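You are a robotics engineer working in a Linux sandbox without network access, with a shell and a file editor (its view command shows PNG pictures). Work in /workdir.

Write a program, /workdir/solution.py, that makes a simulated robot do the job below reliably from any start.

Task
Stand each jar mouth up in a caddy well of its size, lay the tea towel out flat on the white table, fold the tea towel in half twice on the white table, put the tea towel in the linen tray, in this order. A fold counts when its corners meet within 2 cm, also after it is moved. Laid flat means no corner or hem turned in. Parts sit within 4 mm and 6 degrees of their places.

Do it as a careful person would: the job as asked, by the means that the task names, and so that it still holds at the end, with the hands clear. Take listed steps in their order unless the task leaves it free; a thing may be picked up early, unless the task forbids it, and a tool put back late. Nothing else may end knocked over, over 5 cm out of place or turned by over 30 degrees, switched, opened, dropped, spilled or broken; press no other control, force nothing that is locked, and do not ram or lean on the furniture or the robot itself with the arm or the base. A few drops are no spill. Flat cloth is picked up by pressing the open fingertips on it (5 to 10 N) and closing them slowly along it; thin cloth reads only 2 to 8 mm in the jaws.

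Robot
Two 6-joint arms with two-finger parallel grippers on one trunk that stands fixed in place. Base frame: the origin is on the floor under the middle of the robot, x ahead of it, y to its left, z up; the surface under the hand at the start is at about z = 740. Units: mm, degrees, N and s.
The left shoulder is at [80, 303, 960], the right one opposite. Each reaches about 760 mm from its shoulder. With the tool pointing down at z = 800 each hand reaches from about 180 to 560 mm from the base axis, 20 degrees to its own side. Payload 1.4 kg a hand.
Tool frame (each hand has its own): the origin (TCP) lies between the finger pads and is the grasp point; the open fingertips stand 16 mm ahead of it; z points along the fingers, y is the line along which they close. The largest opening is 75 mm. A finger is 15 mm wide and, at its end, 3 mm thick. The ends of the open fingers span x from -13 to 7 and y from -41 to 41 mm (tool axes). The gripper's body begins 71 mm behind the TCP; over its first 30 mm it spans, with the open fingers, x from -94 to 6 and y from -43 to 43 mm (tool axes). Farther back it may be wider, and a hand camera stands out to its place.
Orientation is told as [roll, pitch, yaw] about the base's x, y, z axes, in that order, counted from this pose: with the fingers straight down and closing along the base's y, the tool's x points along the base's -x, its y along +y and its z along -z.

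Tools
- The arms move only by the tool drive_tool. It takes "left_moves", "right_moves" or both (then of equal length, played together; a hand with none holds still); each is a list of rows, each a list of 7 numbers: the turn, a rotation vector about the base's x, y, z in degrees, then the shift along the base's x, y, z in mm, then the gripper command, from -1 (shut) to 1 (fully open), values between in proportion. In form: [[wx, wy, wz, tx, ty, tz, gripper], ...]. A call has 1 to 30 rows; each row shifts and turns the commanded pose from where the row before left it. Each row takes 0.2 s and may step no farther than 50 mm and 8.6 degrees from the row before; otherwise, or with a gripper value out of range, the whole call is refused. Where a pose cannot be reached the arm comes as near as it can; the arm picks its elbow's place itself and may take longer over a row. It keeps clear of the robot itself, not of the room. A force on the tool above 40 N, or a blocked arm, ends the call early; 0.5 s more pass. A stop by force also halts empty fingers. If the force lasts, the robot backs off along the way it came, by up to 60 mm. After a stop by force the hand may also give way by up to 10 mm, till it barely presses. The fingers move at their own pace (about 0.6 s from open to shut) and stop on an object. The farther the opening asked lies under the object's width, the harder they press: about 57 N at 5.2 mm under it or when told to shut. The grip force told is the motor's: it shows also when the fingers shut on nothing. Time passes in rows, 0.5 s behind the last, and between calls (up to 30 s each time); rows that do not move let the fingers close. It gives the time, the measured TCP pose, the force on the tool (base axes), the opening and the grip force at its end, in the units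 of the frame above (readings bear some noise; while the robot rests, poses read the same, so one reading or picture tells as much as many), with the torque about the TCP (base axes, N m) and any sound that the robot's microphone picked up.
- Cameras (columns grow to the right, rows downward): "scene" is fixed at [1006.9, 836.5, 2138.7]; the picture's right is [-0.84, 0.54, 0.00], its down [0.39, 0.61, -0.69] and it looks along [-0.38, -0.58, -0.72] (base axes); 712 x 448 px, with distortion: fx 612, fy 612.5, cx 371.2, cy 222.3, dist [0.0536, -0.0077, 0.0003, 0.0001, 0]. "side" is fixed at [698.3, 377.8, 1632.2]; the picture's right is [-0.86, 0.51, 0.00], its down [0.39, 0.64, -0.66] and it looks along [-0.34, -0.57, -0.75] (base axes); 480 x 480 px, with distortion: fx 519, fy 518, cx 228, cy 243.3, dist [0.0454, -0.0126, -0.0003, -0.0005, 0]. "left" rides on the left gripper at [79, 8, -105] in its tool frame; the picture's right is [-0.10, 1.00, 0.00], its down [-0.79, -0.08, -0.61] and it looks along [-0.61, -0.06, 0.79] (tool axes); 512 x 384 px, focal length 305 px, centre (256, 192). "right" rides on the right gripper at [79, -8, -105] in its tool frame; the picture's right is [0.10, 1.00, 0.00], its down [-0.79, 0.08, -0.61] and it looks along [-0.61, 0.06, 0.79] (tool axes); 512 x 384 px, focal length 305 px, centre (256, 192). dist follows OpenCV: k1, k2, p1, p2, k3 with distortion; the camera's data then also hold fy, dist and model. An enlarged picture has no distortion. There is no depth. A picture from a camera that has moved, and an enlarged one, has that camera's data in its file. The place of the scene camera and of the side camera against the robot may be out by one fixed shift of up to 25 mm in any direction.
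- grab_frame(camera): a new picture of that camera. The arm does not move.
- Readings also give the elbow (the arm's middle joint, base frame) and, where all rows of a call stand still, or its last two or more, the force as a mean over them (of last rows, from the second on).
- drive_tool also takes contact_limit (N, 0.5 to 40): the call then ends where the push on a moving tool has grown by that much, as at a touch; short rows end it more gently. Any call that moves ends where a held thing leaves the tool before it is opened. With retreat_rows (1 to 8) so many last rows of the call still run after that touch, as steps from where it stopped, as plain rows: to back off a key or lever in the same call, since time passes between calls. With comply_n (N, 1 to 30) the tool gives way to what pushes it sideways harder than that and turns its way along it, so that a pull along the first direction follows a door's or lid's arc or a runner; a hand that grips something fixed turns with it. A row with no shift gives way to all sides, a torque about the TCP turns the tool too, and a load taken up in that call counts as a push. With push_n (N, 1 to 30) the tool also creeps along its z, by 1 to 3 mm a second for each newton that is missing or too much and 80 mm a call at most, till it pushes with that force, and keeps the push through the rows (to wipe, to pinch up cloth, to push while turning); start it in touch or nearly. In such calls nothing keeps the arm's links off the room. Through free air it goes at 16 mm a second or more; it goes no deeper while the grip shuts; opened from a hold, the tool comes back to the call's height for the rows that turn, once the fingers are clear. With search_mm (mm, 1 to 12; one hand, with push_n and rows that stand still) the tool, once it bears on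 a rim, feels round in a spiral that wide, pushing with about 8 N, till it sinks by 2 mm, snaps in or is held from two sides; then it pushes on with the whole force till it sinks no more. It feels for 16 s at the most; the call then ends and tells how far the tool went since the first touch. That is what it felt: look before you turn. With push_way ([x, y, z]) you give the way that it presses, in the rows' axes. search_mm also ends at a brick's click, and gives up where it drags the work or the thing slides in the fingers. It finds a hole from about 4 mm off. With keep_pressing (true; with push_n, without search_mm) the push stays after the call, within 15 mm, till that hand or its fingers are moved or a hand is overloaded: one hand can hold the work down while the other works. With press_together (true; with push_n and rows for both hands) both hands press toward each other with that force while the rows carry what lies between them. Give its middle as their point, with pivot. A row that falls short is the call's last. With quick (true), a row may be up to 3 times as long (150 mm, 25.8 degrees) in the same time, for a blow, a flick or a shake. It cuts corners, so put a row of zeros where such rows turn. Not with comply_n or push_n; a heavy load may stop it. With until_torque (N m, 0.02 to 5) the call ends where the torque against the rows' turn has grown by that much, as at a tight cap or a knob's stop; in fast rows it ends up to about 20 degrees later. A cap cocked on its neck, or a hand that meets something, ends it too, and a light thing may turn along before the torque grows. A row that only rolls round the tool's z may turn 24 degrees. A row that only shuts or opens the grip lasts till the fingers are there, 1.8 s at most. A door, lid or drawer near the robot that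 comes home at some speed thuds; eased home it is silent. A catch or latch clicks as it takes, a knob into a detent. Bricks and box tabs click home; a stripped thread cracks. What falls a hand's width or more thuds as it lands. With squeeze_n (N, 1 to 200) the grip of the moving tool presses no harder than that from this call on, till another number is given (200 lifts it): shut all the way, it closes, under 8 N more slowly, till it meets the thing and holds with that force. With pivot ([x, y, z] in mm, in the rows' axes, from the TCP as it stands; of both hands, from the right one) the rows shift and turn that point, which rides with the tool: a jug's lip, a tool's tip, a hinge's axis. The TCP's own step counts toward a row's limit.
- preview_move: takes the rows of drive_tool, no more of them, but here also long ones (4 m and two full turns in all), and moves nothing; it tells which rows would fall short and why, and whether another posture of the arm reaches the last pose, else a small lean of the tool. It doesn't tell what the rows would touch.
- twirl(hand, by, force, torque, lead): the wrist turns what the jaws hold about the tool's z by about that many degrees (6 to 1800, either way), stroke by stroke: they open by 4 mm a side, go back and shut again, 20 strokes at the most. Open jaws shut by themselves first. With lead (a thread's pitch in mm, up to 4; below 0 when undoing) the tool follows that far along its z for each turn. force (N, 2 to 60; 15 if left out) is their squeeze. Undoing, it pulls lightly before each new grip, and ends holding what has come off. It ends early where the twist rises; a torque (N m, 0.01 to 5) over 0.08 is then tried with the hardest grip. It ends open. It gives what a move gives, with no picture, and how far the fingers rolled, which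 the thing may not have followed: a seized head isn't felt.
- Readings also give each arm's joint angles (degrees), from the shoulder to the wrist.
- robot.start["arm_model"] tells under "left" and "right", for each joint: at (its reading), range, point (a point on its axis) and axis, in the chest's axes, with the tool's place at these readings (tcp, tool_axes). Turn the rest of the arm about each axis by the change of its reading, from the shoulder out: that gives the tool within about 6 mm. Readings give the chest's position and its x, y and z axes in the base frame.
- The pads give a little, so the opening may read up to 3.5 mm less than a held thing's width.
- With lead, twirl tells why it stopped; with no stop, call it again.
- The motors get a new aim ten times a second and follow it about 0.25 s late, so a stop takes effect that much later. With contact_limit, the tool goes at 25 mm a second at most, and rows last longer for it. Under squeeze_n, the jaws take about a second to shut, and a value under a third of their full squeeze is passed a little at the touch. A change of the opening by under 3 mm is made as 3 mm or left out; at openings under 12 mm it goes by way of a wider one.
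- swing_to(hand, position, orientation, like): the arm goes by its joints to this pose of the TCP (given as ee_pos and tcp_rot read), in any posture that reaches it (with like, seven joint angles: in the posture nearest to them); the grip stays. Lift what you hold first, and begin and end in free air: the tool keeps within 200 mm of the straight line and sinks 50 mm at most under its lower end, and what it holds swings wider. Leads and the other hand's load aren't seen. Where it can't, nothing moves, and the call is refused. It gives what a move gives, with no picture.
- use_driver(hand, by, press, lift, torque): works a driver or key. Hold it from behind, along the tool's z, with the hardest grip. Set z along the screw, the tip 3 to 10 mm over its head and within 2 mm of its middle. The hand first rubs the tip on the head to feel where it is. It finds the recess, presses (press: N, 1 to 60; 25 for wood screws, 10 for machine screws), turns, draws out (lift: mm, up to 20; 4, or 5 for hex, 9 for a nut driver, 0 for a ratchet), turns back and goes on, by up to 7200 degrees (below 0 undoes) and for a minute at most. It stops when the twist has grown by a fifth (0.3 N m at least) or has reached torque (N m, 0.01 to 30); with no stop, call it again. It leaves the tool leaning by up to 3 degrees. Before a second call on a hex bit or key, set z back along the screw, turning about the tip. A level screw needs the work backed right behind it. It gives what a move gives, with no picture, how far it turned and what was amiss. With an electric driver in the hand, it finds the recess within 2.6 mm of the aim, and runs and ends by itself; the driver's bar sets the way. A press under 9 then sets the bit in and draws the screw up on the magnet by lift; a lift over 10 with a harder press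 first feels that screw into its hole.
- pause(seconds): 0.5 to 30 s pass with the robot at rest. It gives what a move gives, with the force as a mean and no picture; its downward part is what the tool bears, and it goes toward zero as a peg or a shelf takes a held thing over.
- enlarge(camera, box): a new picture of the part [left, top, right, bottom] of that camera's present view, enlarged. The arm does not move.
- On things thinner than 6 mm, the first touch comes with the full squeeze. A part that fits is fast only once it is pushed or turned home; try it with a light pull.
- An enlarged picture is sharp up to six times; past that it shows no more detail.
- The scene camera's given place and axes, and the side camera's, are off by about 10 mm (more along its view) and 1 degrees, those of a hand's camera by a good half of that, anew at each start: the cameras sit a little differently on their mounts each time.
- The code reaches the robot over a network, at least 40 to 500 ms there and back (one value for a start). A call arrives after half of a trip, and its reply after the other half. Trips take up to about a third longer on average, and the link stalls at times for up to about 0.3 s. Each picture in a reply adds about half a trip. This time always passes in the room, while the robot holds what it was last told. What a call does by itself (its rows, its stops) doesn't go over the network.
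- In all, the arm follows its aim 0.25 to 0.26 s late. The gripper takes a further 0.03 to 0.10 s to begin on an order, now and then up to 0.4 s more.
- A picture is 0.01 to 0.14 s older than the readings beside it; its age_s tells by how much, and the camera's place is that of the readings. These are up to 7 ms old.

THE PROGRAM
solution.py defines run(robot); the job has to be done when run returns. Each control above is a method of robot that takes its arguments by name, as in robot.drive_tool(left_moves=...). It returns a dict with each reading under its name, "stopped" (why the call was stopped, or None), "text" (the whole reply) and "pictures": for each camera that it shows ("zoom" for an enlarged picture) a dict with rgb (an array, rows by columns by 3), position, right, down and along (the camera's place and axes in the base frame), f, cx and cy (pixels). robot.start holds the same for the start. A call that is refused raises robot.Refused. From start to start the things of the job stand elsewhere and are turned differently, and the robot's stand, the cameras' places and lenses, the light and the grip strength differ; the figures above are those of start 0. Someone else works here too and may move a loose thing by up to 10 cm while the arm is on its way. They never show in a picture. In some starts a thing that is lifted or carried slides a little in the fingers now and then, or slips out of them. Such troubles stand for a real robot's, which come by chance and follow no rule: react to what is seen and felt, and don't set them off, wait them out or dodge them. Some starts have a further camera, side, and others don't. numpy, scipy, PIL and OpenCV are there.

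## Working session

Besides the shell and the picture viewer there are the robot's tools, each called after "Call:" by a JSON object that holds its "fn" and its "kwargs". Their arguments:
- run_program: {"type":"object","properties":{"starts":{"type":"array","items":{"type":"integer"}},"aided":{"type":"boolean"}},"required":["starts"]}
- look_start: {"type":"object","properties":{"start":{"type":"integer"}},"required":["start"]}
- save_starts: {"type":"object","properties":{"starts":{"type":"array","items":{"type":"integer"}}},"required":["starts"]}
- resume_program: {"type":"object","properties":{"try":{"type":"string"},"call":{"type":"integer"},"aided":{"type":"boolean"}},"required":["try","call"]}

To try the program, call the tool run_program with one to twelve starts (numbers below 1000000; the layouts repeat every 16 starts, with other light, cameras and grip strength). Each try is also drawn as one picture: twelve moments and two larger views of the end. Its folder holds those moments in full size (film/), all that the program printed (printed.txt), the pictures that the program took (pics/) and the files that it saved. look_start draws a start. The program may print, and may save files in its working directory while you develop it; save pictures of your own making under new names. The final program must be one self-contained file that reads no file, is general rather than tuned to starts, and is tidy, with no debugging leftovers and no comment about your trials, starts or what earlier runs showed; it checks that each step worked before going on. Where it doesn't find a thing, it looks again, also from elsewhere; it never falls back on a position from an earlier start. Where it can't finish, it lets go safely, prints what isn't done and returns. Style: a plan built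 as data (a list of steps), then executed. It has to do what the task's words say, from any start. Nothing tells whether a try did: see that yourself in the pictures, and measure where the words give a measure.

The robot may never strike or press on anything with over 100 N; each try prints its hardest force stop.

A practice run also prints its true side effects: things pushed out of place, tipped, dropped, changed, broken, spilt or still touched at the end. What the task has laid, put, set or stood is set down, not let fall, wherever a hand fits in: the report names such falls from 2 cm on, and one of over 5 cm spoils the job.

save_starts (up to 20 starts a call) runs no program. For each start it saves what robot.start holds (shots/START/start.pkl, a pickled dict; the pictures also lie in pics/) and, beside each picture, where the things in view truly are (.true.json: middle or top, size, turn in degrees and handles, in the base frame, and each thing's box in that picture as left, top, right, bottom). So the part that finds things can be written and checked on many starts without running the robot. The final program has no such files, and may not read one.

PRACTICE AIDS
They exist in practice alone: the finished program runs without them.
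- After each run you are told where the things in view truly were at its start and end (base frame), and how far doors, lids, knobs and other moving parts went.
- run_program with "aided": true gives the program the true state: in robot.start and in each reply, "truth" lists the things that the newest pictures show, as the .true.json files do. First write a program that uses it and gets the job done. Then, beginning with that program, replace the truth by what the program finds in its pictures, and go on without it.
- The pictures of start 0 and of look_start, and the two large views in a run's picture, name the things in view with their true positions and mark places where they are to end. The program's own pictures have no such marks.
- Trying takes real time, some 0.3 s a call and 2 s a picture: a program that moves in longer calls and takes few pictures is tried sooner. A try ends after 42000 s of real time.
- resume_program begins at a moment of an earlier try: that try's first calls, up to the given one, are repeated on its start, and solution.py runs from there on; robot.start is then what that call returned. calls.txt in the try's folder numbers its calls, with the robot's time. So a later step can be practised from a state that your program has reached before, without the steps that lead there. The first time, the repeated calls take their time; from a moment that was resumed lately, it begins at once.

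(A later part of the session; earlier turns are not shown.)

```bash
cd /workdir; cat src/50_station.py
```

```text
# -------------------------------------------------------------------------- getting about, looking

FOLDED = np.array([0, -35, 115, 75, 0, 0]) * DEG


class Station:
    """The robot at its table: safe travel, pictures and the calibration."""

    def __init__(self, robot):
        self.rig, self.random = Rig(robot), np.random.default_rng(0)
        self.arms = self.rig.arms
        hands = {arm.name: arm for arm in self.arms}
        self.cameras = {name: Camera(name, picture, hands.get(name))
                        for name, picture in robot.start["pictures"].items()}
        self.forget()

    def forget(self):
        """Drops all that has been learnt of the room and the cameras."""
        self.room = Room()
        self.fixed = [camera for camera in self.cameras.values() if not camera.arm]
        self.calibration = Calibration(self.arms, self.cameras.values())

    def clearance(self, arm, joints, opening=FULL_OPENING, ignore=()):
        """Distance from an arm to the room and to the other arm as it stands."""
        other = self.rig.other(arm)
        return np.minimum(self.room.clearance(arm, joints, opening, ignore),
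                          gap_between(arm, joints, other, other.joints, (opening, other.width)) - 5)

    def route(self, arm, goal, ignore=()):
        """A joint path to the goal that keeps clear, by way of raised postures if need be."""
        start, opening = arm.joints, max(arm.opening, arm.width)
        ends = self.clearance(arm, np.array([start, goal]), opening, ignore)

        def detours(q):
            position, tool = arm.forward(q)
            poses = [position + 50 * UP, position + 110 * UP, position - 70 * tool[:, 2] + 40 * UP]
            postures = [q] + [arm.inverse(p, tool) for p in poses]
            postures += [q + np.array([swivel * arm.side, -lift, 0, 0, 0, 0]) * DEG
                         for swivel, lift in ((0, 15), (0, 30), (10, 3), (25, 0), (25, 20), (-25, 10))]
            postures += [np.append(q[0] + swivel * arm.side * DEG, FOLDED[1:]) for swivel in (0, 35)]
            return [p for p in postures if p is q or arm.slack(p) > 0]

        def length(vias):
            return abs(np.diff([start, *vias, goal], axis=0)).max(axis=1).sum()

        narrow = None
        for vias in sorted(itertools.product(detours(start), detours(goal)), key=length):
            legs = zip((start, *vias), (*vias, goal))
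            path = np.vstack([np.linspace(a, b, int(abs(b - a).max() / (2.5 * DEG)) + 2) for a, b in legs])
            way = np.concatenate([[0], np.cumsum(norm(np.diff(arm.forward(path)[0], axis=0)))])
            needed = np.minimum(22, np.minimum(ends[0] + 0.1 * way, ends[1] + 0.1 * (way[-1] - way)) - 3)
            gaps = self.clearance(arm, path, opening, ignore)
            if (gaps > needed).all():
                return path
            if narrow is None and (gaps > np.minimum(needed - 3, 10)).all():
                narrow = path
        if narrow is None:
            raise Trouble(f"the {arm.name} arm has no clear way")
        return narrow

    def travel(self, arm, goal, ignore=(), speed=1.0, rest=1):
        if abs(goal - arm.joints).max() > 1.5 * DEG:
            self.rig.follow({arm: self.route(arm, goal, ignore)}, speed, rest=rest)

    def visit(self, arm, postures):
        """Travels to the first of some postures to which there is a clear way; returns its number."""
        for number, posture in enumerate(postures[:6]):
            try:
                path = self.route(arm, posture)
            except Trouble:
                continue
            if abs(posture - arm.joints).max() > 1.5 * DEG:
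                self.rig.follow({arm: path}, rest=2)
            return number
        raise Trouble(f"the {arm.name} arm has no clear way")

    def park(self, *arms, showing=np.zeros((0, 3))):
        """Folds arms away, each where it hides least of some points from the fixed cameras."""
        for arm in arms or self.arms:
            postures = FOLDED + np.outer([55, 90, 125, 20], [arm.side * DEG, 0, 0, 0, 0, 0])
            centres, radii = arm.balls(postures, arm.width)
            cost = 0.03 * abs(postures - arm.joints).max(axis=1) + [0, 0.03, 0.06, 0.06]
            for camera in self.fixed if len(showing) else ():
                eye = camera.pose()[0]
                beside = norm(np.cross(centres[:, :, None] - eye, unit(showing - eye)))
                cost += (beside < radii[:, None] + 15).any(axis=1).mean(axis=1)
            self.visit(arm, postures[np.argsort(cost + 9 * (self.clearance(arm, postures) < 25))])

    def let_go(self, *arms):
        """Opens hands and lifts those that are low off whatever is under them."""
        for arm in arms or self.arms:
            if arm.opening < FULL_OPENING:
                self.rig.set_jaws({arm: min(max(arm.width + 18, 45), FULL_OPENING)})
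            position, tool = arm.pose
            path = arm.inverse(np.linspace(position, at_height(position, SAFE_HEIGHT + 45), 12), tool)
            path = path[np.minimum.accumulate(arm.slack(path)) > min(arm.slack(arm.joints), 0) - 2 * DEG]
            if position[2] < SAFE_HEIGHT + 35:
                self.rig.follow({arm: path}, speed=0.4)
            arm.opening = FULL_OPENING

    def look(self, camera, around=None):
        """A new view; with points `around`, enlarged to what holds them, or None if they are out of sight."""
        if around is not None:
            pixels = camera.pixels(around, camera.pose())
            low, high = (np.clip(edge, 0, camera.size).astype(int) for edge in (pixels.min(0), pixels.max(0)))
            if (high - low).min() < 12:
                return None
            if (camera.size / (high - low)).min() > 1.3:
                reply = self.rig.call("enlarge", camera=camera.name, box=[*low.tolist(), *high.tolist()])
                return View(camera, reply["pictures"]["zoom"], self.arms)
        return View(camera, self.rig.call("grab_frame", camera=camera.name)["pictures"][camera.name], self.arms)

    def watch(self, around):
        """Views of some points from the fixed cameras."""
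        return [view for view in (self.look(camera, around) for camera in self.fixed) if view]

    def viewpoints(self, arm, points, weights=1.0, margin=15):
        """Clear postures that show much of some points, and how steeply they show each (0: not at all)."""
        camera = self.cameras[arm.name]
        joints = self.random.uniform([-1.1, -0.9, 0.7, 0, -0.6, -1.75], [1.1, 1.2, 2.6, 1.45, 0.6, 1.75], (12000, 6))
        joints[:, 0] += bearing(points.mean(axis=0) - arm.base)
        joints = joints[arm.slack(joints) > 0]
        eyes, axes = arm.camera(joints)
        seen = camera.clear_of_fingers(points, (eyes, axes), margin)
        best = np.argsort(-(seen * weights).sum(axis=1), kind="stable")[:500]
        best = best[self.clearance(arm, joints[best]) > 28]
        sight = unit(eyes[best, None] - points)
        steepness = seen[best] * sight[..., 2]
        for z in (TRUNK_BOTTOM, TRUNK_TOP):
            crossing = points + sight * (z - points[:, 2:]) / np.maximum(sight[..., 2:], 1e-3)
            steepness *= (abs(crossing[..., :2] - TRUNK_MIDDLE) > TRUNK_HALF).any(axis=-1) | (eyes[best, 2:] < z)
        return joints[best], steepness

    def overlook(self, arms, points, enlarged=False):
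        """Views, one for each arm listed, that together show as much of some points as can be."""
        views, times_seen = [], np.zeros(len(points))
        for arm in arms:
            weights = 1 / (1 + 3 * times_seen) ** 2
            joints, steepness = self.viewpoints(arm, points, weights)
            if not steepness.any():
                continue
            gain = np.sqrt(steepness) @ weights * (1 - 0.03 * abs(joints - arm.joints).max(axis=1))
            order = np.argsort(-gain)
            times_seen += steepness[order[self.visit(arm, joints[order])]]
            views.append(self.look(self.cameras[arm.name], surroundings(points, 30) if enlarged else None))
        return [view for view in views if view]


def surroundings(points, margin, rise=0.0):
    """The corners of boxes around points, for choosing what to enlarge."""
    steps = np.array(list(itertools.product((-margin, margin), (-margin, margin), (0, rise))))
    return (np.reshape(points, (-1, 1, 3)) + steps).reshape(-1, 3)
```

```bash
cd /workdir; cat >> dev/kit2.py <<'E'
def quad(P):
    import types; P=at_height(np.array(P),TABLE_Z)
    return types.SimpleNamespace(corners=P if np.cross(P[1]-P[0],P[2]-P[1])[2]>0 else P[::-1])
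def true_halved(st):
    c=corners(st); a,b=(c[0]+c[1])/2,(c[2]+c[3])/2; u=left_of(unit(b-a)); m=truth_map(st,SPY)(SPY.known['tea towel']['centre']); u*=np.sign(u@(m-a))
    return quad([a,b,b+190*u,a+190*u])
def fold1(st):
    globals()['CREASE_ROLL']=0; FIRST_FOLD_PINCH.force=7
    h=best_haul(st,folds(st,quad(corners(st)),FIRST_FOLD_PINCH)); say(show_haul(h))
    go(st,h); h.pinch(); tell(st,'pinched',[(p.arm.tip-p.track[0]).round() for p in h.pulls]); h.carry(); h.release(); tell(st,'fold1')
E
python3 - <<'E'
import pickle,sys
sys.path.insert(0,'/workdir/dev')
import sol
print({k:v for k,v in pickle.load(open('/workdir/runs/026_start1/t325.pk','rb'))[1]['tea towel'].items()})
E
sed -i 's/if all(arm.grip_force > 30 for arm in arms):/if all(arm.grip_force > 8 and not arm.opening for arm in arms):/' src/72_towel_haul.py
cat > dev/x_r.py <<'E'
def experiment(robot):
    st=restore(robot,'/workdir/runs/026_start1/t325.pk'); L,R=st.arms
    fold1(st); mid=true_halved(st).corners.mean(0)
    twist(st,mid,np.pi/2,force=16)
    k=SECOND_FOLD_PINCH; k.force,k.drag,k.opening=12,120,50
    h=best_haul(st,folds(st,true_halved(st),k)); say(show_haul(h)); show_run(st,h,'L2')
E
sed -i "s/h.advance(SUBSTEPS+2,top); tell(st,'top'); film(st,surroundings(at_height(mid(TOP),TABLE_Z),100,170),\['scene','side'\],'top')/h.advance(SUBSTEPS+2,top); h.stretching and h.stretch(top,top+SUBSTEPS); tell(st,'top'); film(st,surroundings(at_height(mid(TOP),TABLE_Z),100,170),['scene','side'],'top')/; s/h.advance(top,top+2\*SUBSTEPS+2)/h.advance(top+SUBSTEPS,top+2*SUBSTEPS+2)/" dev/kit2.py; grep -c "h.stretching and" dev/kit2.py; python3 build.py x_r.py
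```

```text
{'name': 'tea towel', 'centre': [453.0, -1.0, 741.0], 'corners': [[242.0, -133.0, 741.0], [635.0, -175.0, 743.0], [662.0, 138.0, 747.0], [270.0, 170.0, 741.0]], 'top_z': 749.0, 'own_corners': [[662.0, 138.0, 747.0], [270.0, 170.0, 741.0], [242.0, -133.0, 741.0], [635.0, -175.0, 743.0]], 'lies_open': 0.99}
1
2974 lines
```

Call:
{"fn": "resume_program", "kwargs": {"try": "026_start1", "call": 325, "aided": true}}

```text
start 1: the program ran to its end; ended at 737 s after 20 calls; force stops 0; side effects: none; picture: runs/031_start1/film.png
truly, at the start (base frame, mm): jar caddy middle [563.0, 397.0, 757.0], turned -108.0 degrees; small washed jar middle [315.0, 358.0, 773.0], turned 122.0 degrees; small washed jar middle [332.0, 94.0, 773.0], turned -70.0 degrees; large washed jar middle [498.0, 188.0, 787.0], turned 0.0 degrees; large washed jar middle [415.0, 139.0, 787.0], turned -31.0 degrees; tea towel middle [500.0, -30.0, 761.0], its own corners [[495.0, -18.0, 745.0], [471.0, -165.0, 755.0], [515.0, -67.0, 799.0], [549.0, 115.0, 741.0]], 24% lying open; white table top [542.0, -35.0, 740.0], turned 90.0 degrees; tray top [442.0, -355.0, 744.0], turned -90.0 degrees; linen tray middle [442.0, -355.0, 752.0], turned -90.0 degrees
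truly, at the end (base frame, mm): jar caddy middle [559.0, 400.0, 757.0], turned -108.0 degrees; small washed jar middle [512.0, 415.0, 783.0], turned 52.0 degrees; small washed jar middle [453.0, 433.0, 783.0], turned -5.0 degrees; large washed jar middle [581.0, 392.0, 797.0], turned 5.0 degrees; large washed jar middle [655.0, 369.0, 797.0], turned -1.0 degrees; tea towel middle [489.0, -11.0, 742.0], its own corners [[385.0, 135.0, 741.0], [380.0, 133.0, 742.0], [403.0, -167.0, 742.0], [409.0, -174.0, 742.0]], 51% lying open; white table top [542.0, -35.0, 740.0], turned 90.0 degrees; tray top [442.0, -355.0, 744.0], turned -90.0 degrees; linen tray middle [442.0, -355.0, 752.0], turned -90.0 degrees; pipe lamp leaflet middle [537.0, -250.0, 543.0], turned -90.0 degrees
```

```bash
cd /workdir; dev/r.sh
```

```text
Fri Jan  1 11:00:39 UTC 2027
runs/031_start1/
[0 0s] c1.3 gap73 r [ 444 -127]>[ 565 -136] l [465 144]>[565 164]
[7 697s] pinched [[ 1 -0 -1] [-3 2 -4]] [[641 154 7] [284 175 1] [268 -135 1] [623 -161 1]] [356 355 315 309 471 476] 0.92 757.0 [2.7 24.1 2.7 25.7]
[12 714s] fold1 [[395 171 1] [389 169 2] [391 -139 2] [396 -146 2]] [6 8 317 308 310 315] 0.5 754.0 [46.0 0.1 46.0 0.2]
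[12 714s] twist c1.0 gap999 l [487 14]>[487 14]
[17 733s] twisted [l np.float644.3 [457.9 41.8 -2.4] [-5 5 12] 74.5 0.1] [[385 150 1] [380 148 2] [399 -150 2] [406 -157 2]] [5 9 307 298 300 305] 0.5 754.0 [74.5 0.1 46.0 0.1]
Traceback most recent call last:
 File "solution.py" line 2761 in run
 try: experimentSPY
 ~~~~~~~~~~^^^^^
 File "solution.py" line 2973 in experiment
 h=best_haulst foldsst true_halvedst k; sayshow_haulh; show_runst h L2
 ~~~~~~~~~^^^
 File "solution.py" line 2805 in show_haul
 return c%.1f gap%.0f %h.cost minh.mutual_gap 999+ .join%s %s>%s%p.arm.name[0] p.track[0 :2].astypeint p.track[-1 :2].astypeint for p in h.pulls
 ^^^^^^
AttributeError: NoneType object has no attribute cost

[20 736s] END maxrss 282
```

View /workdir/view/a.png

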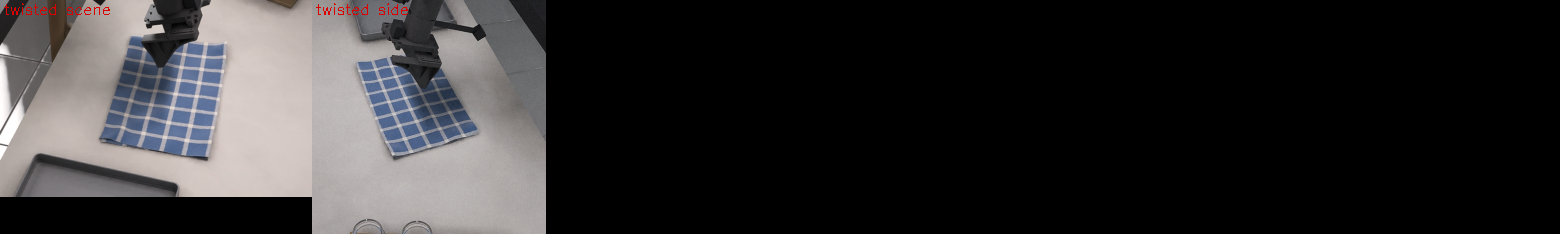

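```bash
cd /workdir
cat > /tmp/e.py <<'E'
import sys; sys.path.insert(0,'/workdir/dev')
from ed import *
sub('72_towel_haul.py',('''def best_haul(station, options, enough=3):''','''class Slide(Haul):
    """Fingertips that rest on the towel move all its layers over the table together."""

    def run(self, towel):
        self.approach(towel)
        self.press(list(self.paths), self.kind.force)
        self.rig.follow({arm: path[SUBSTEPS:-2 * SUBSTEPS] for arm, path in self.paths.items()},
                        speed=0.4, press=self.kind.force, rest=2, sliding=True)
        self.rig.follow({arm: arm.shift_tip(np.tile(arm.joints, (3, 1)), np.outer([15, 40, HOVER], UP)) for arm in self.paths}, speed=0.4)


def best_haul(station, options, enough=3):'''),
('''    for cost, *making in sorted(options, key=lambda option: option[0]):
        haul = Haul(station, *making)''','''    for cost, pulls, kind, *rest in sorted(options, key=lambda option: option[0]):
        haul = (Slide if kind is RESTING_TOUCH else Haul)(station, pulls, kind, *rest)'''),
('''TOWING_PINCH = ''','''RESTING_TOUCH = Pinch(opening=14, lead=0, strictness=0.1, within=15, drop=0, force=2)
TOWING_PINCH = '''))
sub('74_towel_steps.py',('''def stowings(''','''def slides(station, towel):
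    """Ways to slide and turn the towel to where both hands can take it by the line that halves its length."""
    room, options, sides = station.room, [], np.roll(towel.corners, -1, axis=0) - towel.corners
    middle, facing, shares = towel.corners.mean(axis=0), bearing(max(sides, key=norm)), np.linspace(0, 1, 6)
    half = np.array([norm(sides).max(), norm(sides).min()]) / 2
    outline = rectangle_outline(half, 0, 40, None, 0).points

    def cost_of(placed):
        ends = placed([(0, half[1] - 18), (0, 18 - half[1])])
        return 4 * working_cost(room, station.arms, [ends, ends[..., ::-1, :]]).min(axis=-1)

    for placing, goal, axes in best_places(room, outline, facing, cost_of, 8):
        turns, middles = shares * wrap(bearing(axes[:, 0]) - facing), middle + np.outer(shares, goal - middle)
        swept = middles[:, None] + outline @ np.swapaxes(turn_about(2, facing + turns), 1, 2)
        placing += 3 * np.exp(-room.open_table(swept).min() / 10)
        for angle in np.arange(0, 360, 15) * DEG:
            radius = ((half - 25) / (abs(heading(angle - facing)[:2]) + 1e-6)).min()
            spokes = heading(angle + turns) * (radius + 5 * (shares > 0))[:, None]
            tracks = [middles + spokes, middles - spokes]
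            pulls = [Pull(arm, track, bearing(spokes[0]) + np.pi / 2 + 0.5 * (turns + turns.mean()), 10 * UP)
                     for arm, track in zip(station.arms, tracks)]
            crossing = np.exp(-5 * unit(spokes)[:, 1].min())
            options.append((placing + crossing + working_cost(room, station.arms, tracks).max(), pulls, RESTING_TOUCH))
    return sorted(options, key=lambda option: option[0])[:16]


def stowings('''))
E
python3 /tmp/e.py
cat >> dev/kit2.py <<'E'
def slide(st,tw):
    h=best_haul(st,slides(st,tw)); say('slide',show_haul(h)); h.approach=lambda t:go(st,h); h.run(None); tell(st,'slid',[(p.arm.tip-p.track[-1]).round() for p in h.pulls])
    film(st,surroundings(np.mean([p.track[-1] for p in h.pulls],0),220),['scene'],'slid')
E
cat > dev/x_r.py <<'E'
def experiment(robot):
    st=restore(robot,'/workdir/runs/026_start1/t325.pk'); L,R=st.arms
    fold1(st); slide(st,true_halved(st))
    k=SECOND_FOLD_PINCH; k.force,k.drag,k.opening=12,120,50
    h=best_haul(st,folds(st,true_halved(st),k)); say(show_haul(h)); show_run(st,h,'L2')
E
sed -i "s/globals()\['CREASE_ROLL'\]=0; FIRST/globals()['CREASE_ROLL']=2.5; FIRST/" dev/kit2.py
cat > dev/smoke.sh <<'E'
#!/bin/bash
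cd /workdir; cp dev/x_r.py dev/x_smoke2.py; cat >> dev/x_smoke2.py <<'F'
_k=[0]
def corners(st): return at_height([[660,150],[270,176],[245,-127],[640,-163]],740.)
def true_halved(st):
    _k[0]+=1
    return quad([[392,170],[393,-142],[583,-142],[582,170]] if _k[0]==1 else [[300,95],[300,-95],[610,-95],[610,95]])
F
python3 build.py x_smoke2.py; timeout 500 python3 dev/fake.py 1 runs/026_start1/t325.pk 2>&1 | tail -5; cat /tmp/fake_start1/out.txt | grep -v "^\[.*\[\[" | tail -${1:-8} | cut -c1-200;  python3 build.py x_r.py
E
dev/smoke.sh
```

```text
3019 lines
[0 0s r7 c8] c1.3 gap73 r [ 441 -126]>[ 565 -135] l [461 145]>[565 163]
[15 47s r10 c11] slide c2.0 gap75 l [522 145]>[405 121] r [ 452 -117]>[ 523 -133]
[22 64s r16 c16] c4.6 gap37 r [452 -77]>[ 453 -131] l [452  77]>[567   2]
[30 90s r16 c16] pressed [('l', np.float64(6.4), array([450.1,  79.1, -58. ]), array([ 0.,  0., -0.]), 50.0, 0.1), ('r', np.float64(5.5), array([451.1, -77.6, -41.1]), array([-0., -0., -0.]), 50.0, 0.
[48 120s r16 c17] END maxrss 291
3014 lines
```

```bash
cd /workdir; sed -i 's/12,120,50/12,85,50/' dev/x_r.py; python3 build.py x_r.py
```

```text
3014 lines
```

Call:
{"fn": "resume_program", "kwargs": {"try": "026_start1", "call": 325, "aided": true}}

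```text
start 1: the program ran to its end; ended at 793 s after 40 calls; force stops 0; side effects: none; picture: runs/032_start1/film.png
truly, at the start (base frame, mm): jar caddy middle [563.0, 397.0, 757.0], turned -108.0 degrees; small washed jar middle [315.0, 358.0, 773.0], turned 122.0 degrees; small washed jar middle [332.0, 94.0, 773.0], turned -70.0 degrees; large washed jar middle [498.0, 188.0, 787.0], turned 0.0 degrees; large washed jar middle [415.0, 139.0, 787.0], turned -31.0 degrees; tea towel middle [500.0, -30.0, 761.0], its own corners [[495.0, -18.0, 745.0], [471.0, -165.0, 755.0], [515.0, -67.0, 799.0], [549.0, 115.0, 741.0]], 24% lying open; white table top [542.0, -35.0, 740.0], turned 90.0 degrees; tray top [442.0, -355.0, 744.0], turned -90.0 degrees; linen tray middle [442.0, -355.0, 752.0], turned -90.0 degrees
truly, at the end (base frame, mm): jar caddy middle [559.0, 400.0, 757.0], turned -108.0 degrees; small washed jar middle [512.0, 415.0, 783.0], turned 52.0 degrees; small washed jar middle [453.0, 433.0, 783.0], turned -5.0 degrees; large washed jar middle [581.0, 392.0, 797.0], turned 5.0 degrees; large washed jar middle [655.0, 369.0, 797.0], turned -1.0 degrees; tea towel middle [450.0, -4.0, 749.0], its own corners [[372.0, 99.0, 741.0], [324.0, -55.0, 741.0], [334.0, -64.0, 743.0], [383.0, 19.0, 741.0]], 30% lying open; white table top [542.0, -35.0, 740.0], turned 90.0 degrees; tray top [442.0, -355.0, 744.0], turned -90.0 degrees; linen tray middle [442.0, -355.0, 752.0], turned -90.0 degrees; pipe lamp leaflet middle [537.0, -250.0, 543.0], turned -90.0 degrees
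```

```bash
cd /workdir; dev/r.sh
```

```text
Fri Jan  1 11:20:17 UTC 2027
runs/032_start1/
[0 0s] c1.3 gap73 r [ 441 -127]>[ 565 -136] l [462 145]>[565 164]
[7 697s] pinched [[ 2 2 -1] [-1 2 -4]] [[643 152 7] [285 175 1] [267 -134 1] [622 -161 2]] [358 355 314 308 471 475] 0.91 757.0 [2.7 20.2 2.3 41.8]
[12 714s] fold1 [[394 169 1] [389 169 3] [391 -140 2] [397 -147 2]] [5 9 316 309 309 316] 0.5 756.0 [46.0 0.0 45.6 0.0]
[12 714s] slide c2.0 gap76 l [522 145]>[406 122] r [ 452 -117]>[ 523 -134]
[18 732s] slid [[ 3 -1 64] [-9 8 65]] [[300 66 1] [296 62 3] [480 -183 3] [486 -185 2]] [5 6 312 306 307 311] 0.51 755.0 [14.0 0.0 13.7 0.1]
[19 732s] c11.4 gap32 r [403 -47]>[ 433 -131] l [526 44]>[546 2]
[25 763s] pressed [l np.float64-1.0 [524 45.8 -7.4] [-0 -1 18] 49.9 0.1 r np.float640.0 [403.5 -46.7 2.5] [-4 -2 18] 49.5 0.1]
[26 771s] closed [l np.float640.0 [527.5 43.8 -7.4] [ 2 -2 15] 5.9 9.6 r np.float64-0.3 [407.2 -45.6 2.5] [-2 -0 17] 2.0 59.6] [[316 68 1] [319 56 2] [474 -164 1] [497 -173 5]] [12 25 301 269 280 289] 0.45 769.0 [5.9 9.6
[30 780s] top [[296 106 1] [252 12 33] [262 1 36] [341 35 1]] [108 93 83 14 115 97] 0.12 924.0 [5.5 7.1 2.0 59.4]
[33 783s] touch [[297 104 1] [282 -12 1] [304 -33 7] [342 30 1]] [117 74 86 31 137 74] 0.18 878.0 [5.5 6.9 2.0 60.0]
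[35 787s] laid [[375 107 1] [326 -46 1] [336 -57 3] [386 26 1]] [160 96 81 15 168 93] 0.28 786.0 [5.5 7.2 2.0 59.9]
[37 792s] released [[373 107 1] [327 -48 1] [337 -57 3] [385 27 1]] [161 96 80 13 167 94] 0.3 785.0 [49.9 0.0 49.9 0.0]
[40 792s] END maxrss 282
```

View /workdir/view/a.png

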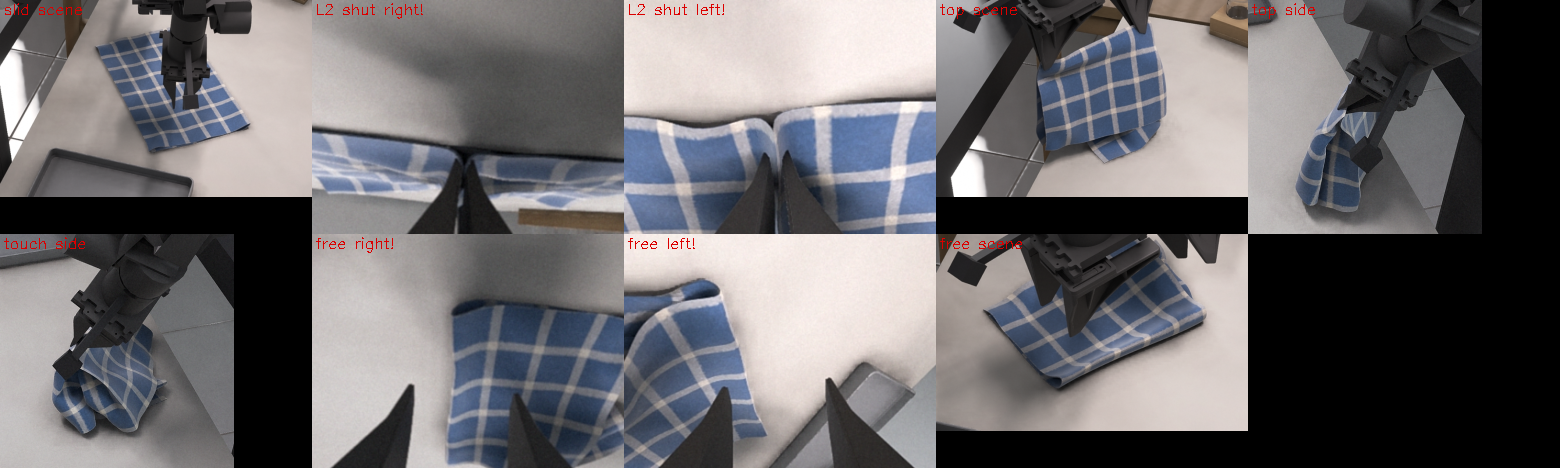

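```bash
cd /workdir
grep -h "closed\|cost" runs/023_start4/out.txt | dev/c.sh | cut -c1-230; grep -n "Pinch(" runs/023_start4/solution.py | tail -2
cat > /tmp/e.py <<'E'
import sys; sys.path.insert(0,'/workdir/dev')
from ed import *
sub('74_towel_steps.py',('''        cost += 3 * np.exp((190 - np.min([norm(a - b) for a, b in itertools.product(*forearms)], axis=0)) / 35)
''','''        cost += 3 * np.exp((140 - np.min([norm(a - b) for a, b in itertools.product(*forearms)], axis=0)) / 35)
        line, middle = points[0] - points[1], (points[0] + points[1]) / 2
        cost += (wrap(bearing(line) - np.pi / 2 + 0.7 * bearing(middle), np.pi) * 600 / (norm(line) + 1)) ** 2
'''),
('''        turns, middles = shares * wrap(bearing(axes[:, 0]) - facing), middle + np.outer(shares, goal - middle)''',
'''        turn = wrap(bearing(axes[:, 0]) - facing)
        turns, middles = shares * (turn + np.clip(turn, -SLIDE_LAG, SLIDE_LAG)), middle + np.outer(shares, goal - middle)'''),
('GRIP_ALONG, GRIP_INWARD, CREASE_ROLL = 31.0, 13.0, 3.0','GRIP_ALONG, GRIP_INWARD, CREASE_ROLL, SLIDE_LAG = 31.0, 13.0, 3.0, 7 * DEG'))
E
python3 /tmp/e.py; sed -i 's/12,85,50/8,85,75/' dev/x_r.py; dev/smoke.sh
```

```text
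[0 0s] fold2 cost 17.0 10
[7 736s] closed [[ 4 -4 -0] [4 5 4]] [[351 -83 6] [366 -91 2] [372 180 1] [368 179 15]] [17 14 262 271 263 270] 0.43 761.0 [3.3 49.7 3.5 10.9]
2836:        spot=(a+b)/2+97*inward; kind=Pinch(60,0,6,4,15)
2840:        kind=Pinch(56,0,6,4,15); grips=(a+b)/2+np.outer([24,172],inward)
3022 lines
  File "/workdir/solution.py", line 1397, in park
    self.visit(arm, postures[np.argsort(cost + 9 * (self.clearance(arm, postures) < 25))])
    ~~~~~~~~~~^^^^^^^^^^^^^^^^^^^^^^^^^^^^^^^^^^^^^^^^^^^^^^^^^^^^^^^^^^^^^^^^^^^^^^^^^^^^
  File "/workdir/solution.py", line 1385, in visit
    raise Trouble(f"the {arm.name} arm has no clear way")
<run_path>.Trouble: the left arm has no clear way

[24 74s r26 c26] END maxrss 292
3017 lines
```

```bash
cd /workdir; cat > /tmp/e.py <<'E'
import sys; sys.path.insert(0,'/workdir/dev')
from ed import *
sub('50_station.py',('''        for arm in arms or self.arms:
            postures = FOLDED''','''        waiting = list(arms or self.arms)
        for number, arm in enumerate(waiting):
            postures = FOLDED'''),
('''            self.visit(arm, postures[np.argsort(cost + 9 * (self.clearance(arm, postures) < 25))])
''','''            try:
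                self.visit(arm, postures[np.argsort(cost + 9 * (self.clearance(arm, postures) < 25))])
            except Trouble:
                if number:
                    raise
                waiting += [self.rig.other(arm), arm]
'''))
E
python3 /tmp/e.py; dev/smoke.sh 30 | cut -c1-150
```

```text
3028 lines
[0 0s r7 c8] c1.3 gap73 r [ 441 -126]>[ 565 -155] l [461 145]>[565 143]
[15 47s r10 c10] slide c2.7 gap56 l [557 134]>[332  -9] r [ 417 -106]>[ 598 -122]
[23 72s r16 c16] c2.3 gap34 r [452 -77]>[469 -29] l [452  77]>[529 135]
[34 109s r18 c19] pressed [('l', np.float64(-4.4), array([451.4,  77.9, -30.9]), array([ 0.,  0., -0.]), 75.0, 0.1), ('r', np.float64(3.6), array([451
[52 140s r18 c19] END maxrss 292
3023 lines
```

```bash
cd /workdir; cat > dev/x_r.py <<'E'
def experiment(robot):
    st=restore(robot,'/workdir/runs/026_start1/t325.pk'); L,R=st.arms
    fold1(st); slide(st,true_halved(st))
    k=SECOND_FOLD_PINCH; k.force,k.drag,k.opening=8,85,75
    h=best_haul(st,folds(st,true_halved(st),k)); say(show_haul(h))
    def pinch(arms):
        for n in range(3):
            h.gather(arms); tell(st,'shut',cants(st))
            if min(a.width for a in arms)>2.9 or n==2: return
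            st.rig.send({a:[a.aim]*3 for a in arms},[25,50,75]); tell(st,'reopened',cants(st))
    show_run(st,h,'L2',pinch=pinch)
E
python3 build.py x_r.py
```

```text
3029 lines
```

Call:
{"fn": "resume_program", "kwargs": {"try": "026_start1", "call": 325, "aided": true}}

```text
start 1: the program ran to its end; ended at 784 s after 43 calls; force stops 0; side effects: none; picture: runs/033_start1/film.png
truly, at the start (base frame, mm): jar caddy middle [563.0, 397.0, 757.0], turned -108.0 degrees; small washed jar middle [315.0, 358.0, 773.0], turned 122.0 degrees; small washed jar middle [332.0, 94.0, 773.0], turned -70.0 degrees; large washed jar middle [498.0, 188.0, 787.0], turned 0.0 degrees; large washed jar middle [415.0, 139.0, 787.0], turned -31.0 degrees; tea towel middle [500.0, -30.0, 761.0], its own corners [[495.0, -18.0, 745.0], [471.0, -165.0, 755.0], [515.0, -67.0, 799.0], [549.0, 115.0, 741.0]], 24% lying open; white table top [542.0, -35.0, 740.0], turned 90.0 degrees; tray top [442.0, -355.0, 744.0], turned -90.0 degrees; linen tray middle [442.0, -355.0, 752.0], turned -90.0 degrees
truly, at the end (base frame, mm): jar caddy middle [559.0, 400.0, 757.0], turned -108.0 degrees; small washed jar middle [512.0, 415.0, 783.0], turned 52.0 degrees; small washed jar middle [453.0, 433.0, 783.0], turned -5.0 degrees; large washed jar middle [581.0, 392.0, 797.0], turned 5.0 degrees; large washed jar middle [655.0, 369.0, 797.0], turned -1.0 degrees; tea towel middle [445.0, 60.0, 745.0], its own corners [[336.0, 6.0, 741.0], [334.0, 5.0, 742.0], [371.0, -33.0, 744.0], [343.0, 5.0, 741.0]], 29% lying open; white table top [542.0, -35.0, 740.0], turned 90.0 degrees; tray top [442.0, -355.0, 744.0], turned -90.0 degrees; linen tray middle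 [442.0, -355.0, 752.0], turned -90.0 degrees; pipe lamp leaflet middle [537.0, -250.0, 543.0], turned -90.0 degrees
```

```bash
cd /workdir; dev/r.sh
```

```text
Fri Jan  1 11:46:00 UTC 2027
runs/033_start1/
[0 0s] c1.3 gap73 r [ 441 -127]>[ 565 -156] l [462 145]>[565 144]
[7 692s] pinched [[ 5 -1 -1] [ 0 0 -4]] [[642 154 8] [285 174 1] [269 -136 1] [626 -161 1]] [356 357 315 309 471 477] 0.91 757.0 [2.3 39.7 2.3 56.0]
[12 708s] fold1 [[392 148 1] [386 146 2] [395 -161 2] [401 -167 1]] [6 8 315 307 309 313] 0.5 752.0 [46.0 0.0 46.0 0.0]
[12 708s] slide c2.8 gap44 l [554 109]>[339 -8] r [ 421 -121]>[ 591 -123]
[18 731s] slid [[ 4 6 67] [-5 -0 66]] [[314 -160 1] [316 -166 2] [621 -143 2] [626 -138 1]] [6 7 313 306 308 311] 0.51 752.0 [14.0 0.1 14.0 0.0]
[19 731s] c2.3 gap34 r [ 465 -134]>[469 -29] l [454 19]>[529 135]
[23 749s] pressed [l np.float64-0.0 [454.3 19.6 -0.5] [-2 4 12] 74.9 0.0 r np.float640.1 [ 464.8 -133 -0.4] [-0 -0 12] 74.9 0.0]
[29 764s] shut [l np.float64-0.3 [453.8 13.1 -1.4] [-4 2 11] 5.1 7.5 r np.float64-0.8 [ 467.9 -132.7 -1.1] [-2 -0 14] 4.3 49.1] [[339 -166 1] [341 -169 2] [585 -155 1] [604 -143 4]] [3 23 266 244 246 265] 0.43 767.0 [5.1
[29 764s] closed [l np.float64-0.3 [453.8 13.1 -1.4] [-4 2 11] 5.1 7.5 r np.float64-0.8 [ 467.9 -132.7 -1.1] [-2 -0 14] 4.3 49.1] [[339 -166 1] [341 -169 2] [585 -155 1] [604 -143 4]] [3 23 266 244 246 265] 0.43 767.0 [5
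[33 771s] top [[250 45 29] [244 47 32] [264 21 52] [272 34 29]] [7 27 24 38 36 31] 0.07 929.0 [4.7 6.6 3.9 48.9]
[36 774s] touch [[287 29 1] [284 27 1] [345 -5 5] [298 25 1]] [3 55 11 68 66 14] 0.13 881.0 [4.7 6.2 3.9 49.2]
[38 778s] laid [[338 13 1] [337 12 3] [375 -25 3] [345 12 1]] [2 47 7 53 53 8] 0.26 780.0 [4.7 6.9 3.9 48.9]
[40 783s] released [[338 13 1] [336 12 2] [374 -25 4] [345 12 1]] [2 47 7 53 52 9] 0.29 764.0 [74.5 0.1 74.9 0.1]
[43 783s] END maxrss 282
```

View /workdir/view/a.png

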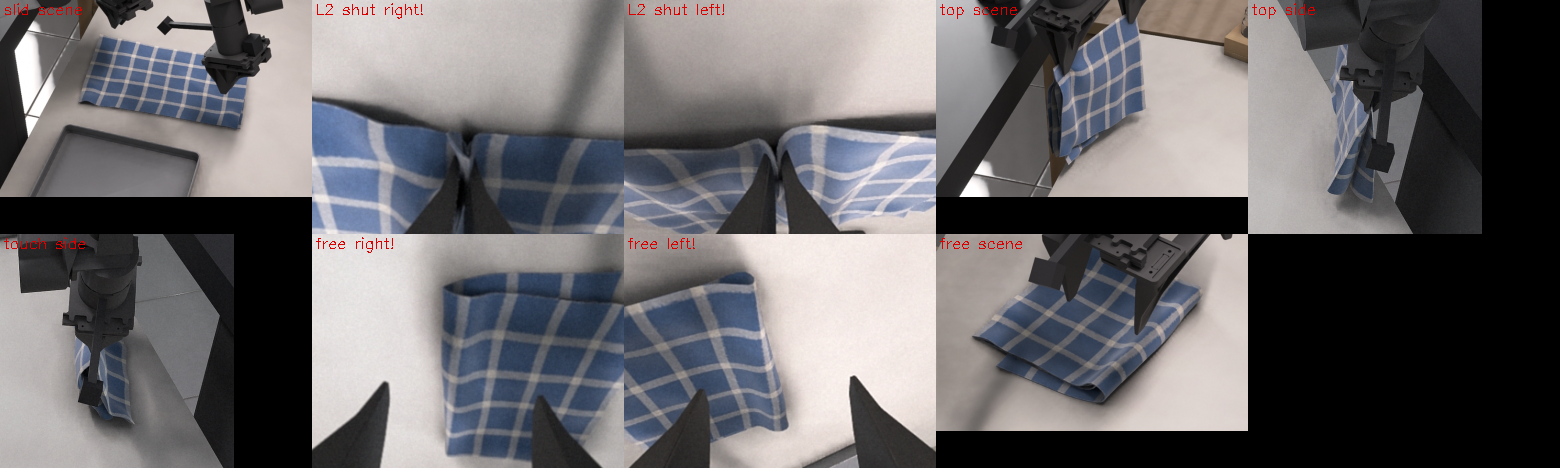

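```bash
cd /workdir
cd dev; python3 t41.py 033_start1 21 31 | ./c.sh; grep -n "" ../runs/033_start1/calls.txt | sed -n 346,358p | cut -c1-200; python3 - <<'E'
from lg import *
L=load('033_start1',False); print(L[24][2]['text'][:1500])
E
```

```text
21 [451.4 23.7 68.3] c-0.2 [0 0 1] 74.9 0.0| [ 471. -131. 69.3] c-0.9 [2 2 0] 74.9 0.0| [ 309 -167 311 -173 617 -154 622 -149] 
22 [451.3 21.8 17.7] c-0.3 [-4 3 1] 74.9 0.0| [ 465.9 -133.5 20.7] c-0.2 [0 0 1] 74.9 0.0| [ 309 -167 311 -173 617 -154 622 -149] 
23 [454.1 19.3 -0.4] c-0.1 [-2 4 12] 74.9 0.0| [ 464.8 -133. -0.4] c0.1 [ 0 0 12] 74.9 0.0| [ 309 -167 311 -173 617 -154 622 -149] 
24 [456.3 15.6 0.9] c0.1 [-1 1 5] 19.1 0.2| [ 469.7 -134. 0.4] c-1.0 [-1 -1 4] 19.1 0.1| [ 334 -174 336 -176 594 -157 599 -154] stopped in row 5 right hand: the held thing left the tool; the commanded pose is now the measured one
25 [456.7 15.5 1.4] c0.1 [0 0 2] 17.9 0.1| [ 469.6 -134.1 0.9] c-1.0 [-1 1 3] 16.4 1.8| [ 333 -174 335 -176 594 -158 600 -154] 
26 [456.8 15.5 1.4] c0.1 [-1 0 1] 17.9 0.0| [ 469.9 -134.6 1.1] c-1.0 [0 0 2] 16.8 1.4| [ 333 -174 335 -176 594 -158 600 -154] 
27 [455.1 14.5 -1.3] c-0.2 [-3 3 11] 5.1 8.0| [ 468.5 -133.8 -0.6] c-0.8 [-1 0 13] 4.3 49.3| [ 334 -173 336 -176 580 -165 600 -153] 
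28 [455.1 14.5 -1.3] c-0.2 [-2 3 11] 5.1 7.4| [ 468.5 -133.8 -0.6] c-0.8 [-1 0 14] 4.3 49.0| [ 334 -173 336 -176 580 -165 600 -153] 
29 [455.1 14.5 -1.3] c-0.2 [-4 2 11] 5.1 7.5| [ 468.5 -133.8 -0.6] c-0.8 [-2 0 14] 4.3 49.1| [ 334 -173 336 -176 580 -165 600 -153] 
346:346 744.8 s drive_tool
347:347 746.7 s drive_tool
348:348 748.9 s drive_tool
349:349 752.5 s drive_tool
350:350 753.9 s swing_to
351:351 755.2 s swing_to
352:352 761.5 s drive_tool
353:353 762.6 s drive_tool
354:354 763.7 s drive_tool
355:355 763.8 s grab_frame
356:356 764.0 s grab_frame
357:357 768.8 s drive_tool
358:358 771.2 s drive_tool
time: 752.5
left_ee_pos: [449.1, 13.3, 761.9]
left_tcp_rot: [-1.9, -33.0, -84.3]
left_ft_force: [-0.8, 0.8, 5.2]
left_mean force: [-2.28, 2.64, 10.86]
left_torque: [0.05, 0.06, -0.02]
left_width: 19.1
left_grip_force: 0.2
left_joint angles: [30.9, 48.7, 0.0, 88.5, 23.2, 62.8, -49.2]
left_elbow: [246.8, 187.8, 1134.1]
right_ee_pos: [467.2, -140.3, 758.4]
right_tcp_rot: [-0.2, -10.0, 93.7]
right_ft_force: [-0.7, -1.2, 4.3]
right_mean force: [-0.93, -0.27, 12.17]
right_torque: [0.0, -0.01, 0.03]
right_width: 19.1
right_grip_force: 0.1
right_joint angles: [23.2, 49.2, 0.0, 85.2, 42.0, 80.6, -70.2]
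right_elbow: [262.0, -212.8, 1132.1]
left joints allow a turn about the tool's z of: [60.0, -170.0]
right joints allow a turn about the tool's z of: [190.0, -40.0]
chest position: [-0.2, -0.1, 959.8]
chest axes: [[1.0, 0.0, 0.0002], [0.0, 1.0, -0.0001], [-0.0002, 0.0001, 1.0]]
stopped in row 5 (right hand): the held thing left the tool; the commanded pose is now the measured one
```

```bash
cd /workdir
cat > /tmp/e.py <<'E'
import sys; sys.path.insert(0,'/workdir/dev')
from ed import *
sub('72_towel_haul.py',('''        openings = np.append(np.linspace(kind.opening, 18.5, 5), [0, 0])''','''        openings = kind.opening * np.append(np.linspace(1, 0.37 if kind.lead else 0.55, 5), [0, 0])'''),
('''                rig.send({arm: aims[arm][rows] for arm in arms}, openings[rows])
            if all(arm.grip_force > 8 and not arm.opening for arm in arms):
                return
''','''                rig.send({arm: aims[arm][rows] for arm in arms}, openings[rows])
                return
'''))
E
python3 /tmp/e.py; python3 build.py x_r.py
```

```text
3028 lines
```

Call:
{"fn": "resume_program", "kwargs": {"try": "026_start1", "call": 325, "aided": true}}

```text
start 1: the program ran to its end; ended at 786 s after 38 calls; force stops 0; side effects: none; picture: runs/034_start1/film.png
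truly, at the start (base frame, mm): jar caddy middle [563.0, 397.0, 757.0], turned -108.0 degrees; small washed jar middle [315.0, 358.0, 773.0], turned 122.0 degrees; small washed jar middle [332.0, 94.0, 773.0], turned -70.0 degrees; large washed jar middle [498.0, 188.0, 787.0], turned 0.0 degrees; large washed jar middle [415.0, 139.0, 787.0], turned -31.0 degrees; tea towel middle [500.0, -30.0, 761.0], its own corners [[495.0, -18.0, 745.0], [471.0, -165.0, 755.0], [515.0, -67.0, 799.0], [549.0, 115.0, 741.0]], 24% lying open; white table top [542.0, -35.0, 740.0], turned 90.0 degrees; tray top [442.0, -355.0, 744.0], turned -90.0 degrees; linen tray middle [442.0, -355.0, 752.0], turned -90.0 degrees
truly, at the end (base frame, mm): jar caddy middle [559.0, 400.0, 757.0], turned -108.0 degrees; small washed jar middle [512.0, 415.0, 783.0], turned 52.0 degrees; small washed jar middle [453.0, 433.0, 783.0], turned -5.0 degrees; large washed jar middle [581.0, 392.0, 797.0], turned 5.0 degrees; large washed jar middle [655.0, 369.0, 797.0], turned -1.0 degrees; tea towel middle [448.0, 62.0, 747.0], its own corners [[342.0, 1.0, 741.0], [340.0, 0.0, 742.0], [375.0, -20.0, 743.0], [352.0, -4.0, 741.0]], 28% lying open; white table top [542.0, -35.0, 740.0], turned 90.0 degrees; tray top [442.0, -355.0, 744.0], turned -90.0 degrees; linen tray middle [442.0, -355.0, 752.0], turned -90.0 degrees; pipe lamp leaflet middle [537.0, -250.0, 543.0], turned -90.0 degrees
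```

```bash
cd /workdir; dev/r.sh
```

```text
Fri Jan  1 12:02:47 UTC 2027
runs/034_start1/
[0 0s] c1.3 gap73 r [ 441 -127]>[ 565 -156] l [462 145]>[565 144]
[5 697s] pinched [[ 1 2 -1] [-3 3 -4]] [[643 152 8] [286 176 1] [266 -134 1] [621 -162 1]] [357 355 315 309 472 475] 0.91 758.0 [8.2 6.3 2.3 60.0]
[10 714s] fold1 [[395 147 1] [388 145 1] [395 -163 2] [401 -169 2]] [7 8 316 308 310 314] 0.51 755.0 [45.6 0.2 46.0 0.0]
[10 714s] slide c2.9 gap55 l [557 108]>[337 -8] r [ 421 -125]>[ 593 -123]
[16 733s] slid [[ 5 5 70] [-6 -2 65]] [[312 -157 1] [315 -164 1] [622 -154 3] [623 -153 1]] [7 2 311 307 310 308] 0.49 754.0 [13.7 0.1 14.0 0.1]
[17 733s] c2.3 gap34 r [ 464 -139]>[469 -29] l [461 14]>[529 135]
[23 754s] pressed [l np.float64-0.9 [460.2 15 -1.3] [ 1 1 12] 74.9 0.1 r np.float640.1 [ 465.2 -138.5 -0.4] [ 0 0 13] 74.9 0.0]
[24 766s] shut [l np.float64-0.9 [460.5 12.2 -1.3] [-0 1 14] 4.3 13.1 r np.float64-0.8 [ 468.8 -138.4 -0.6] [ 2 0 12] 4.7 59.8] [[338 -161 1] [340 -166 2] [588 -151 3] [601 -152 1]] [5 13 264 249 251 262] 0.4 783.0 [4.3 
[24 766s] closed [l np.float64-0.9 [460.5 12.2 -1.3] [-0 1 14] 4.3 13.1 r np.float64-0.8 [ 468.8 -138.4 -0.6] [ 2 0 12] 4.7 59.8] [[338 -161 1] [340 -166 2] [588 -151 3] [601 -152 1]] [5 13 264 249 251 262] 0.4 783.0 [4.
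[28 774s] top [[261 53 26] [257 55 33] [278 38 49] [289 41 32]] [8 20 31 31 32 35] 0.09 931.0 [3.9 12.3 4.7 59.7]
[31 776s] touch [[291 38 1] [289 37 1] [345 9 1] [315 27 1]] [2 34 26 62 61 27] 0.12 884.0 [3.9 13.6 4.7 60.3]
[33 780s] laid [[345 8 1] [343 7 2] [379 -12 3] [355 2 1]] [2 28 11 41 40 13] 0.24 783.0 [3.9 12.7 4.7 59.7]
[35 785s] released [[345 8 1] [343 7 2] [378 -12 3] [355 3 1]] [2 28 11 40 39 12] 0.28 767.0 [74.9 0.1 74.5 0.1]
[38 785s] END maxrss 282
```

View /workdir/view/a.png

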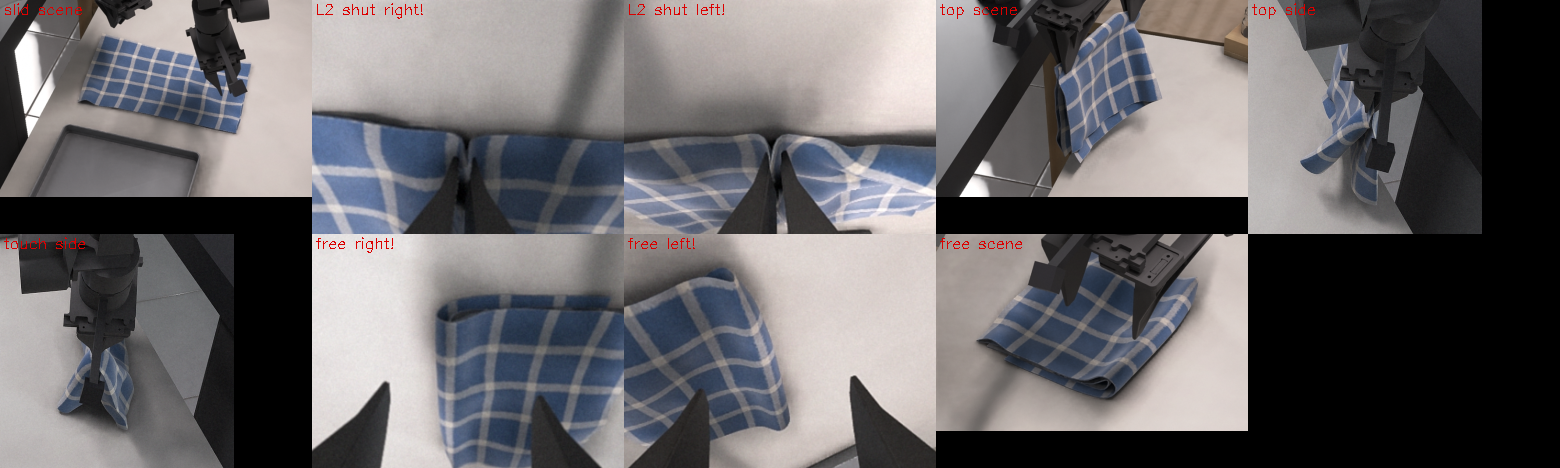

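```bash
cd /workdir
cat > /tmp/e.py <<'E'
import sys; sys.path.insert(0,'/workdir/dev')
from ed import *
sub('74_towel_steps.py',('''    shares = np.array([[1], [0.78], [0.53], [0.28], [0.08], [0]])
    descent = end - (hang * shares ** 1.5 + kind.drag * shares) * way + (kind.drop + (hang + 25 - kind.drop) * shares) * UP
''','''    heights = [hang + 20, hang - 6, *kind.drop + (hang - kind.drop) * np.array([0.78, 0.48, 0.15, 0])]
    descent = end - np.outer([1, 0.94, 0.6, 0.3, 0.08, 0], (hang + kind.drag) * way) + np.outer(heights, UP)
'''),
('''    hang = np.hypot(size[1], size[0] / 2 * (len(grips) == 1)) - (GRIP_INWARD if span else 5)''',
'''    is_fold = kind in (FIRST_FOLD_PINCH, SECOND_FOLD_PINCH)
    hang = np.hypot(size[1], size[0] / 2 * (len(grips) == 1)) - (0.35 * kind.opening if is_fold else GRIP_INWARD)'''))
E
python3 /tmp/e.py; sed -i 's/8,85,75/8,140,75/' dev/x_r.py; dev/smoke.sh | cut -c1-150
```

```text
3034 lines
[0 0s r6 c7] c1.3 gap73 r [ 441 -126]>[ 565 -155] l [461 145]>[565 143]
[12 44s r9 c9] slide c2.7 gap56 l [557 134]>[332  -9] r [ 417 -106]>[ 598 -122]
[20 69s r14 c15] c3.6 gap33 r [452 -77]>[490  28] l [452  77]>[578 180]
[31 105s r16 c17] pressed [('l', np.float64(4.2), array([451.2,  78.1, -38.8]), array([ 0.,  0., -0.]), 75.0, 0.1), ('r', np.float64(3.6), array([451.
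[50 143s r16 c17] END maxrss 292
3029 lines
```

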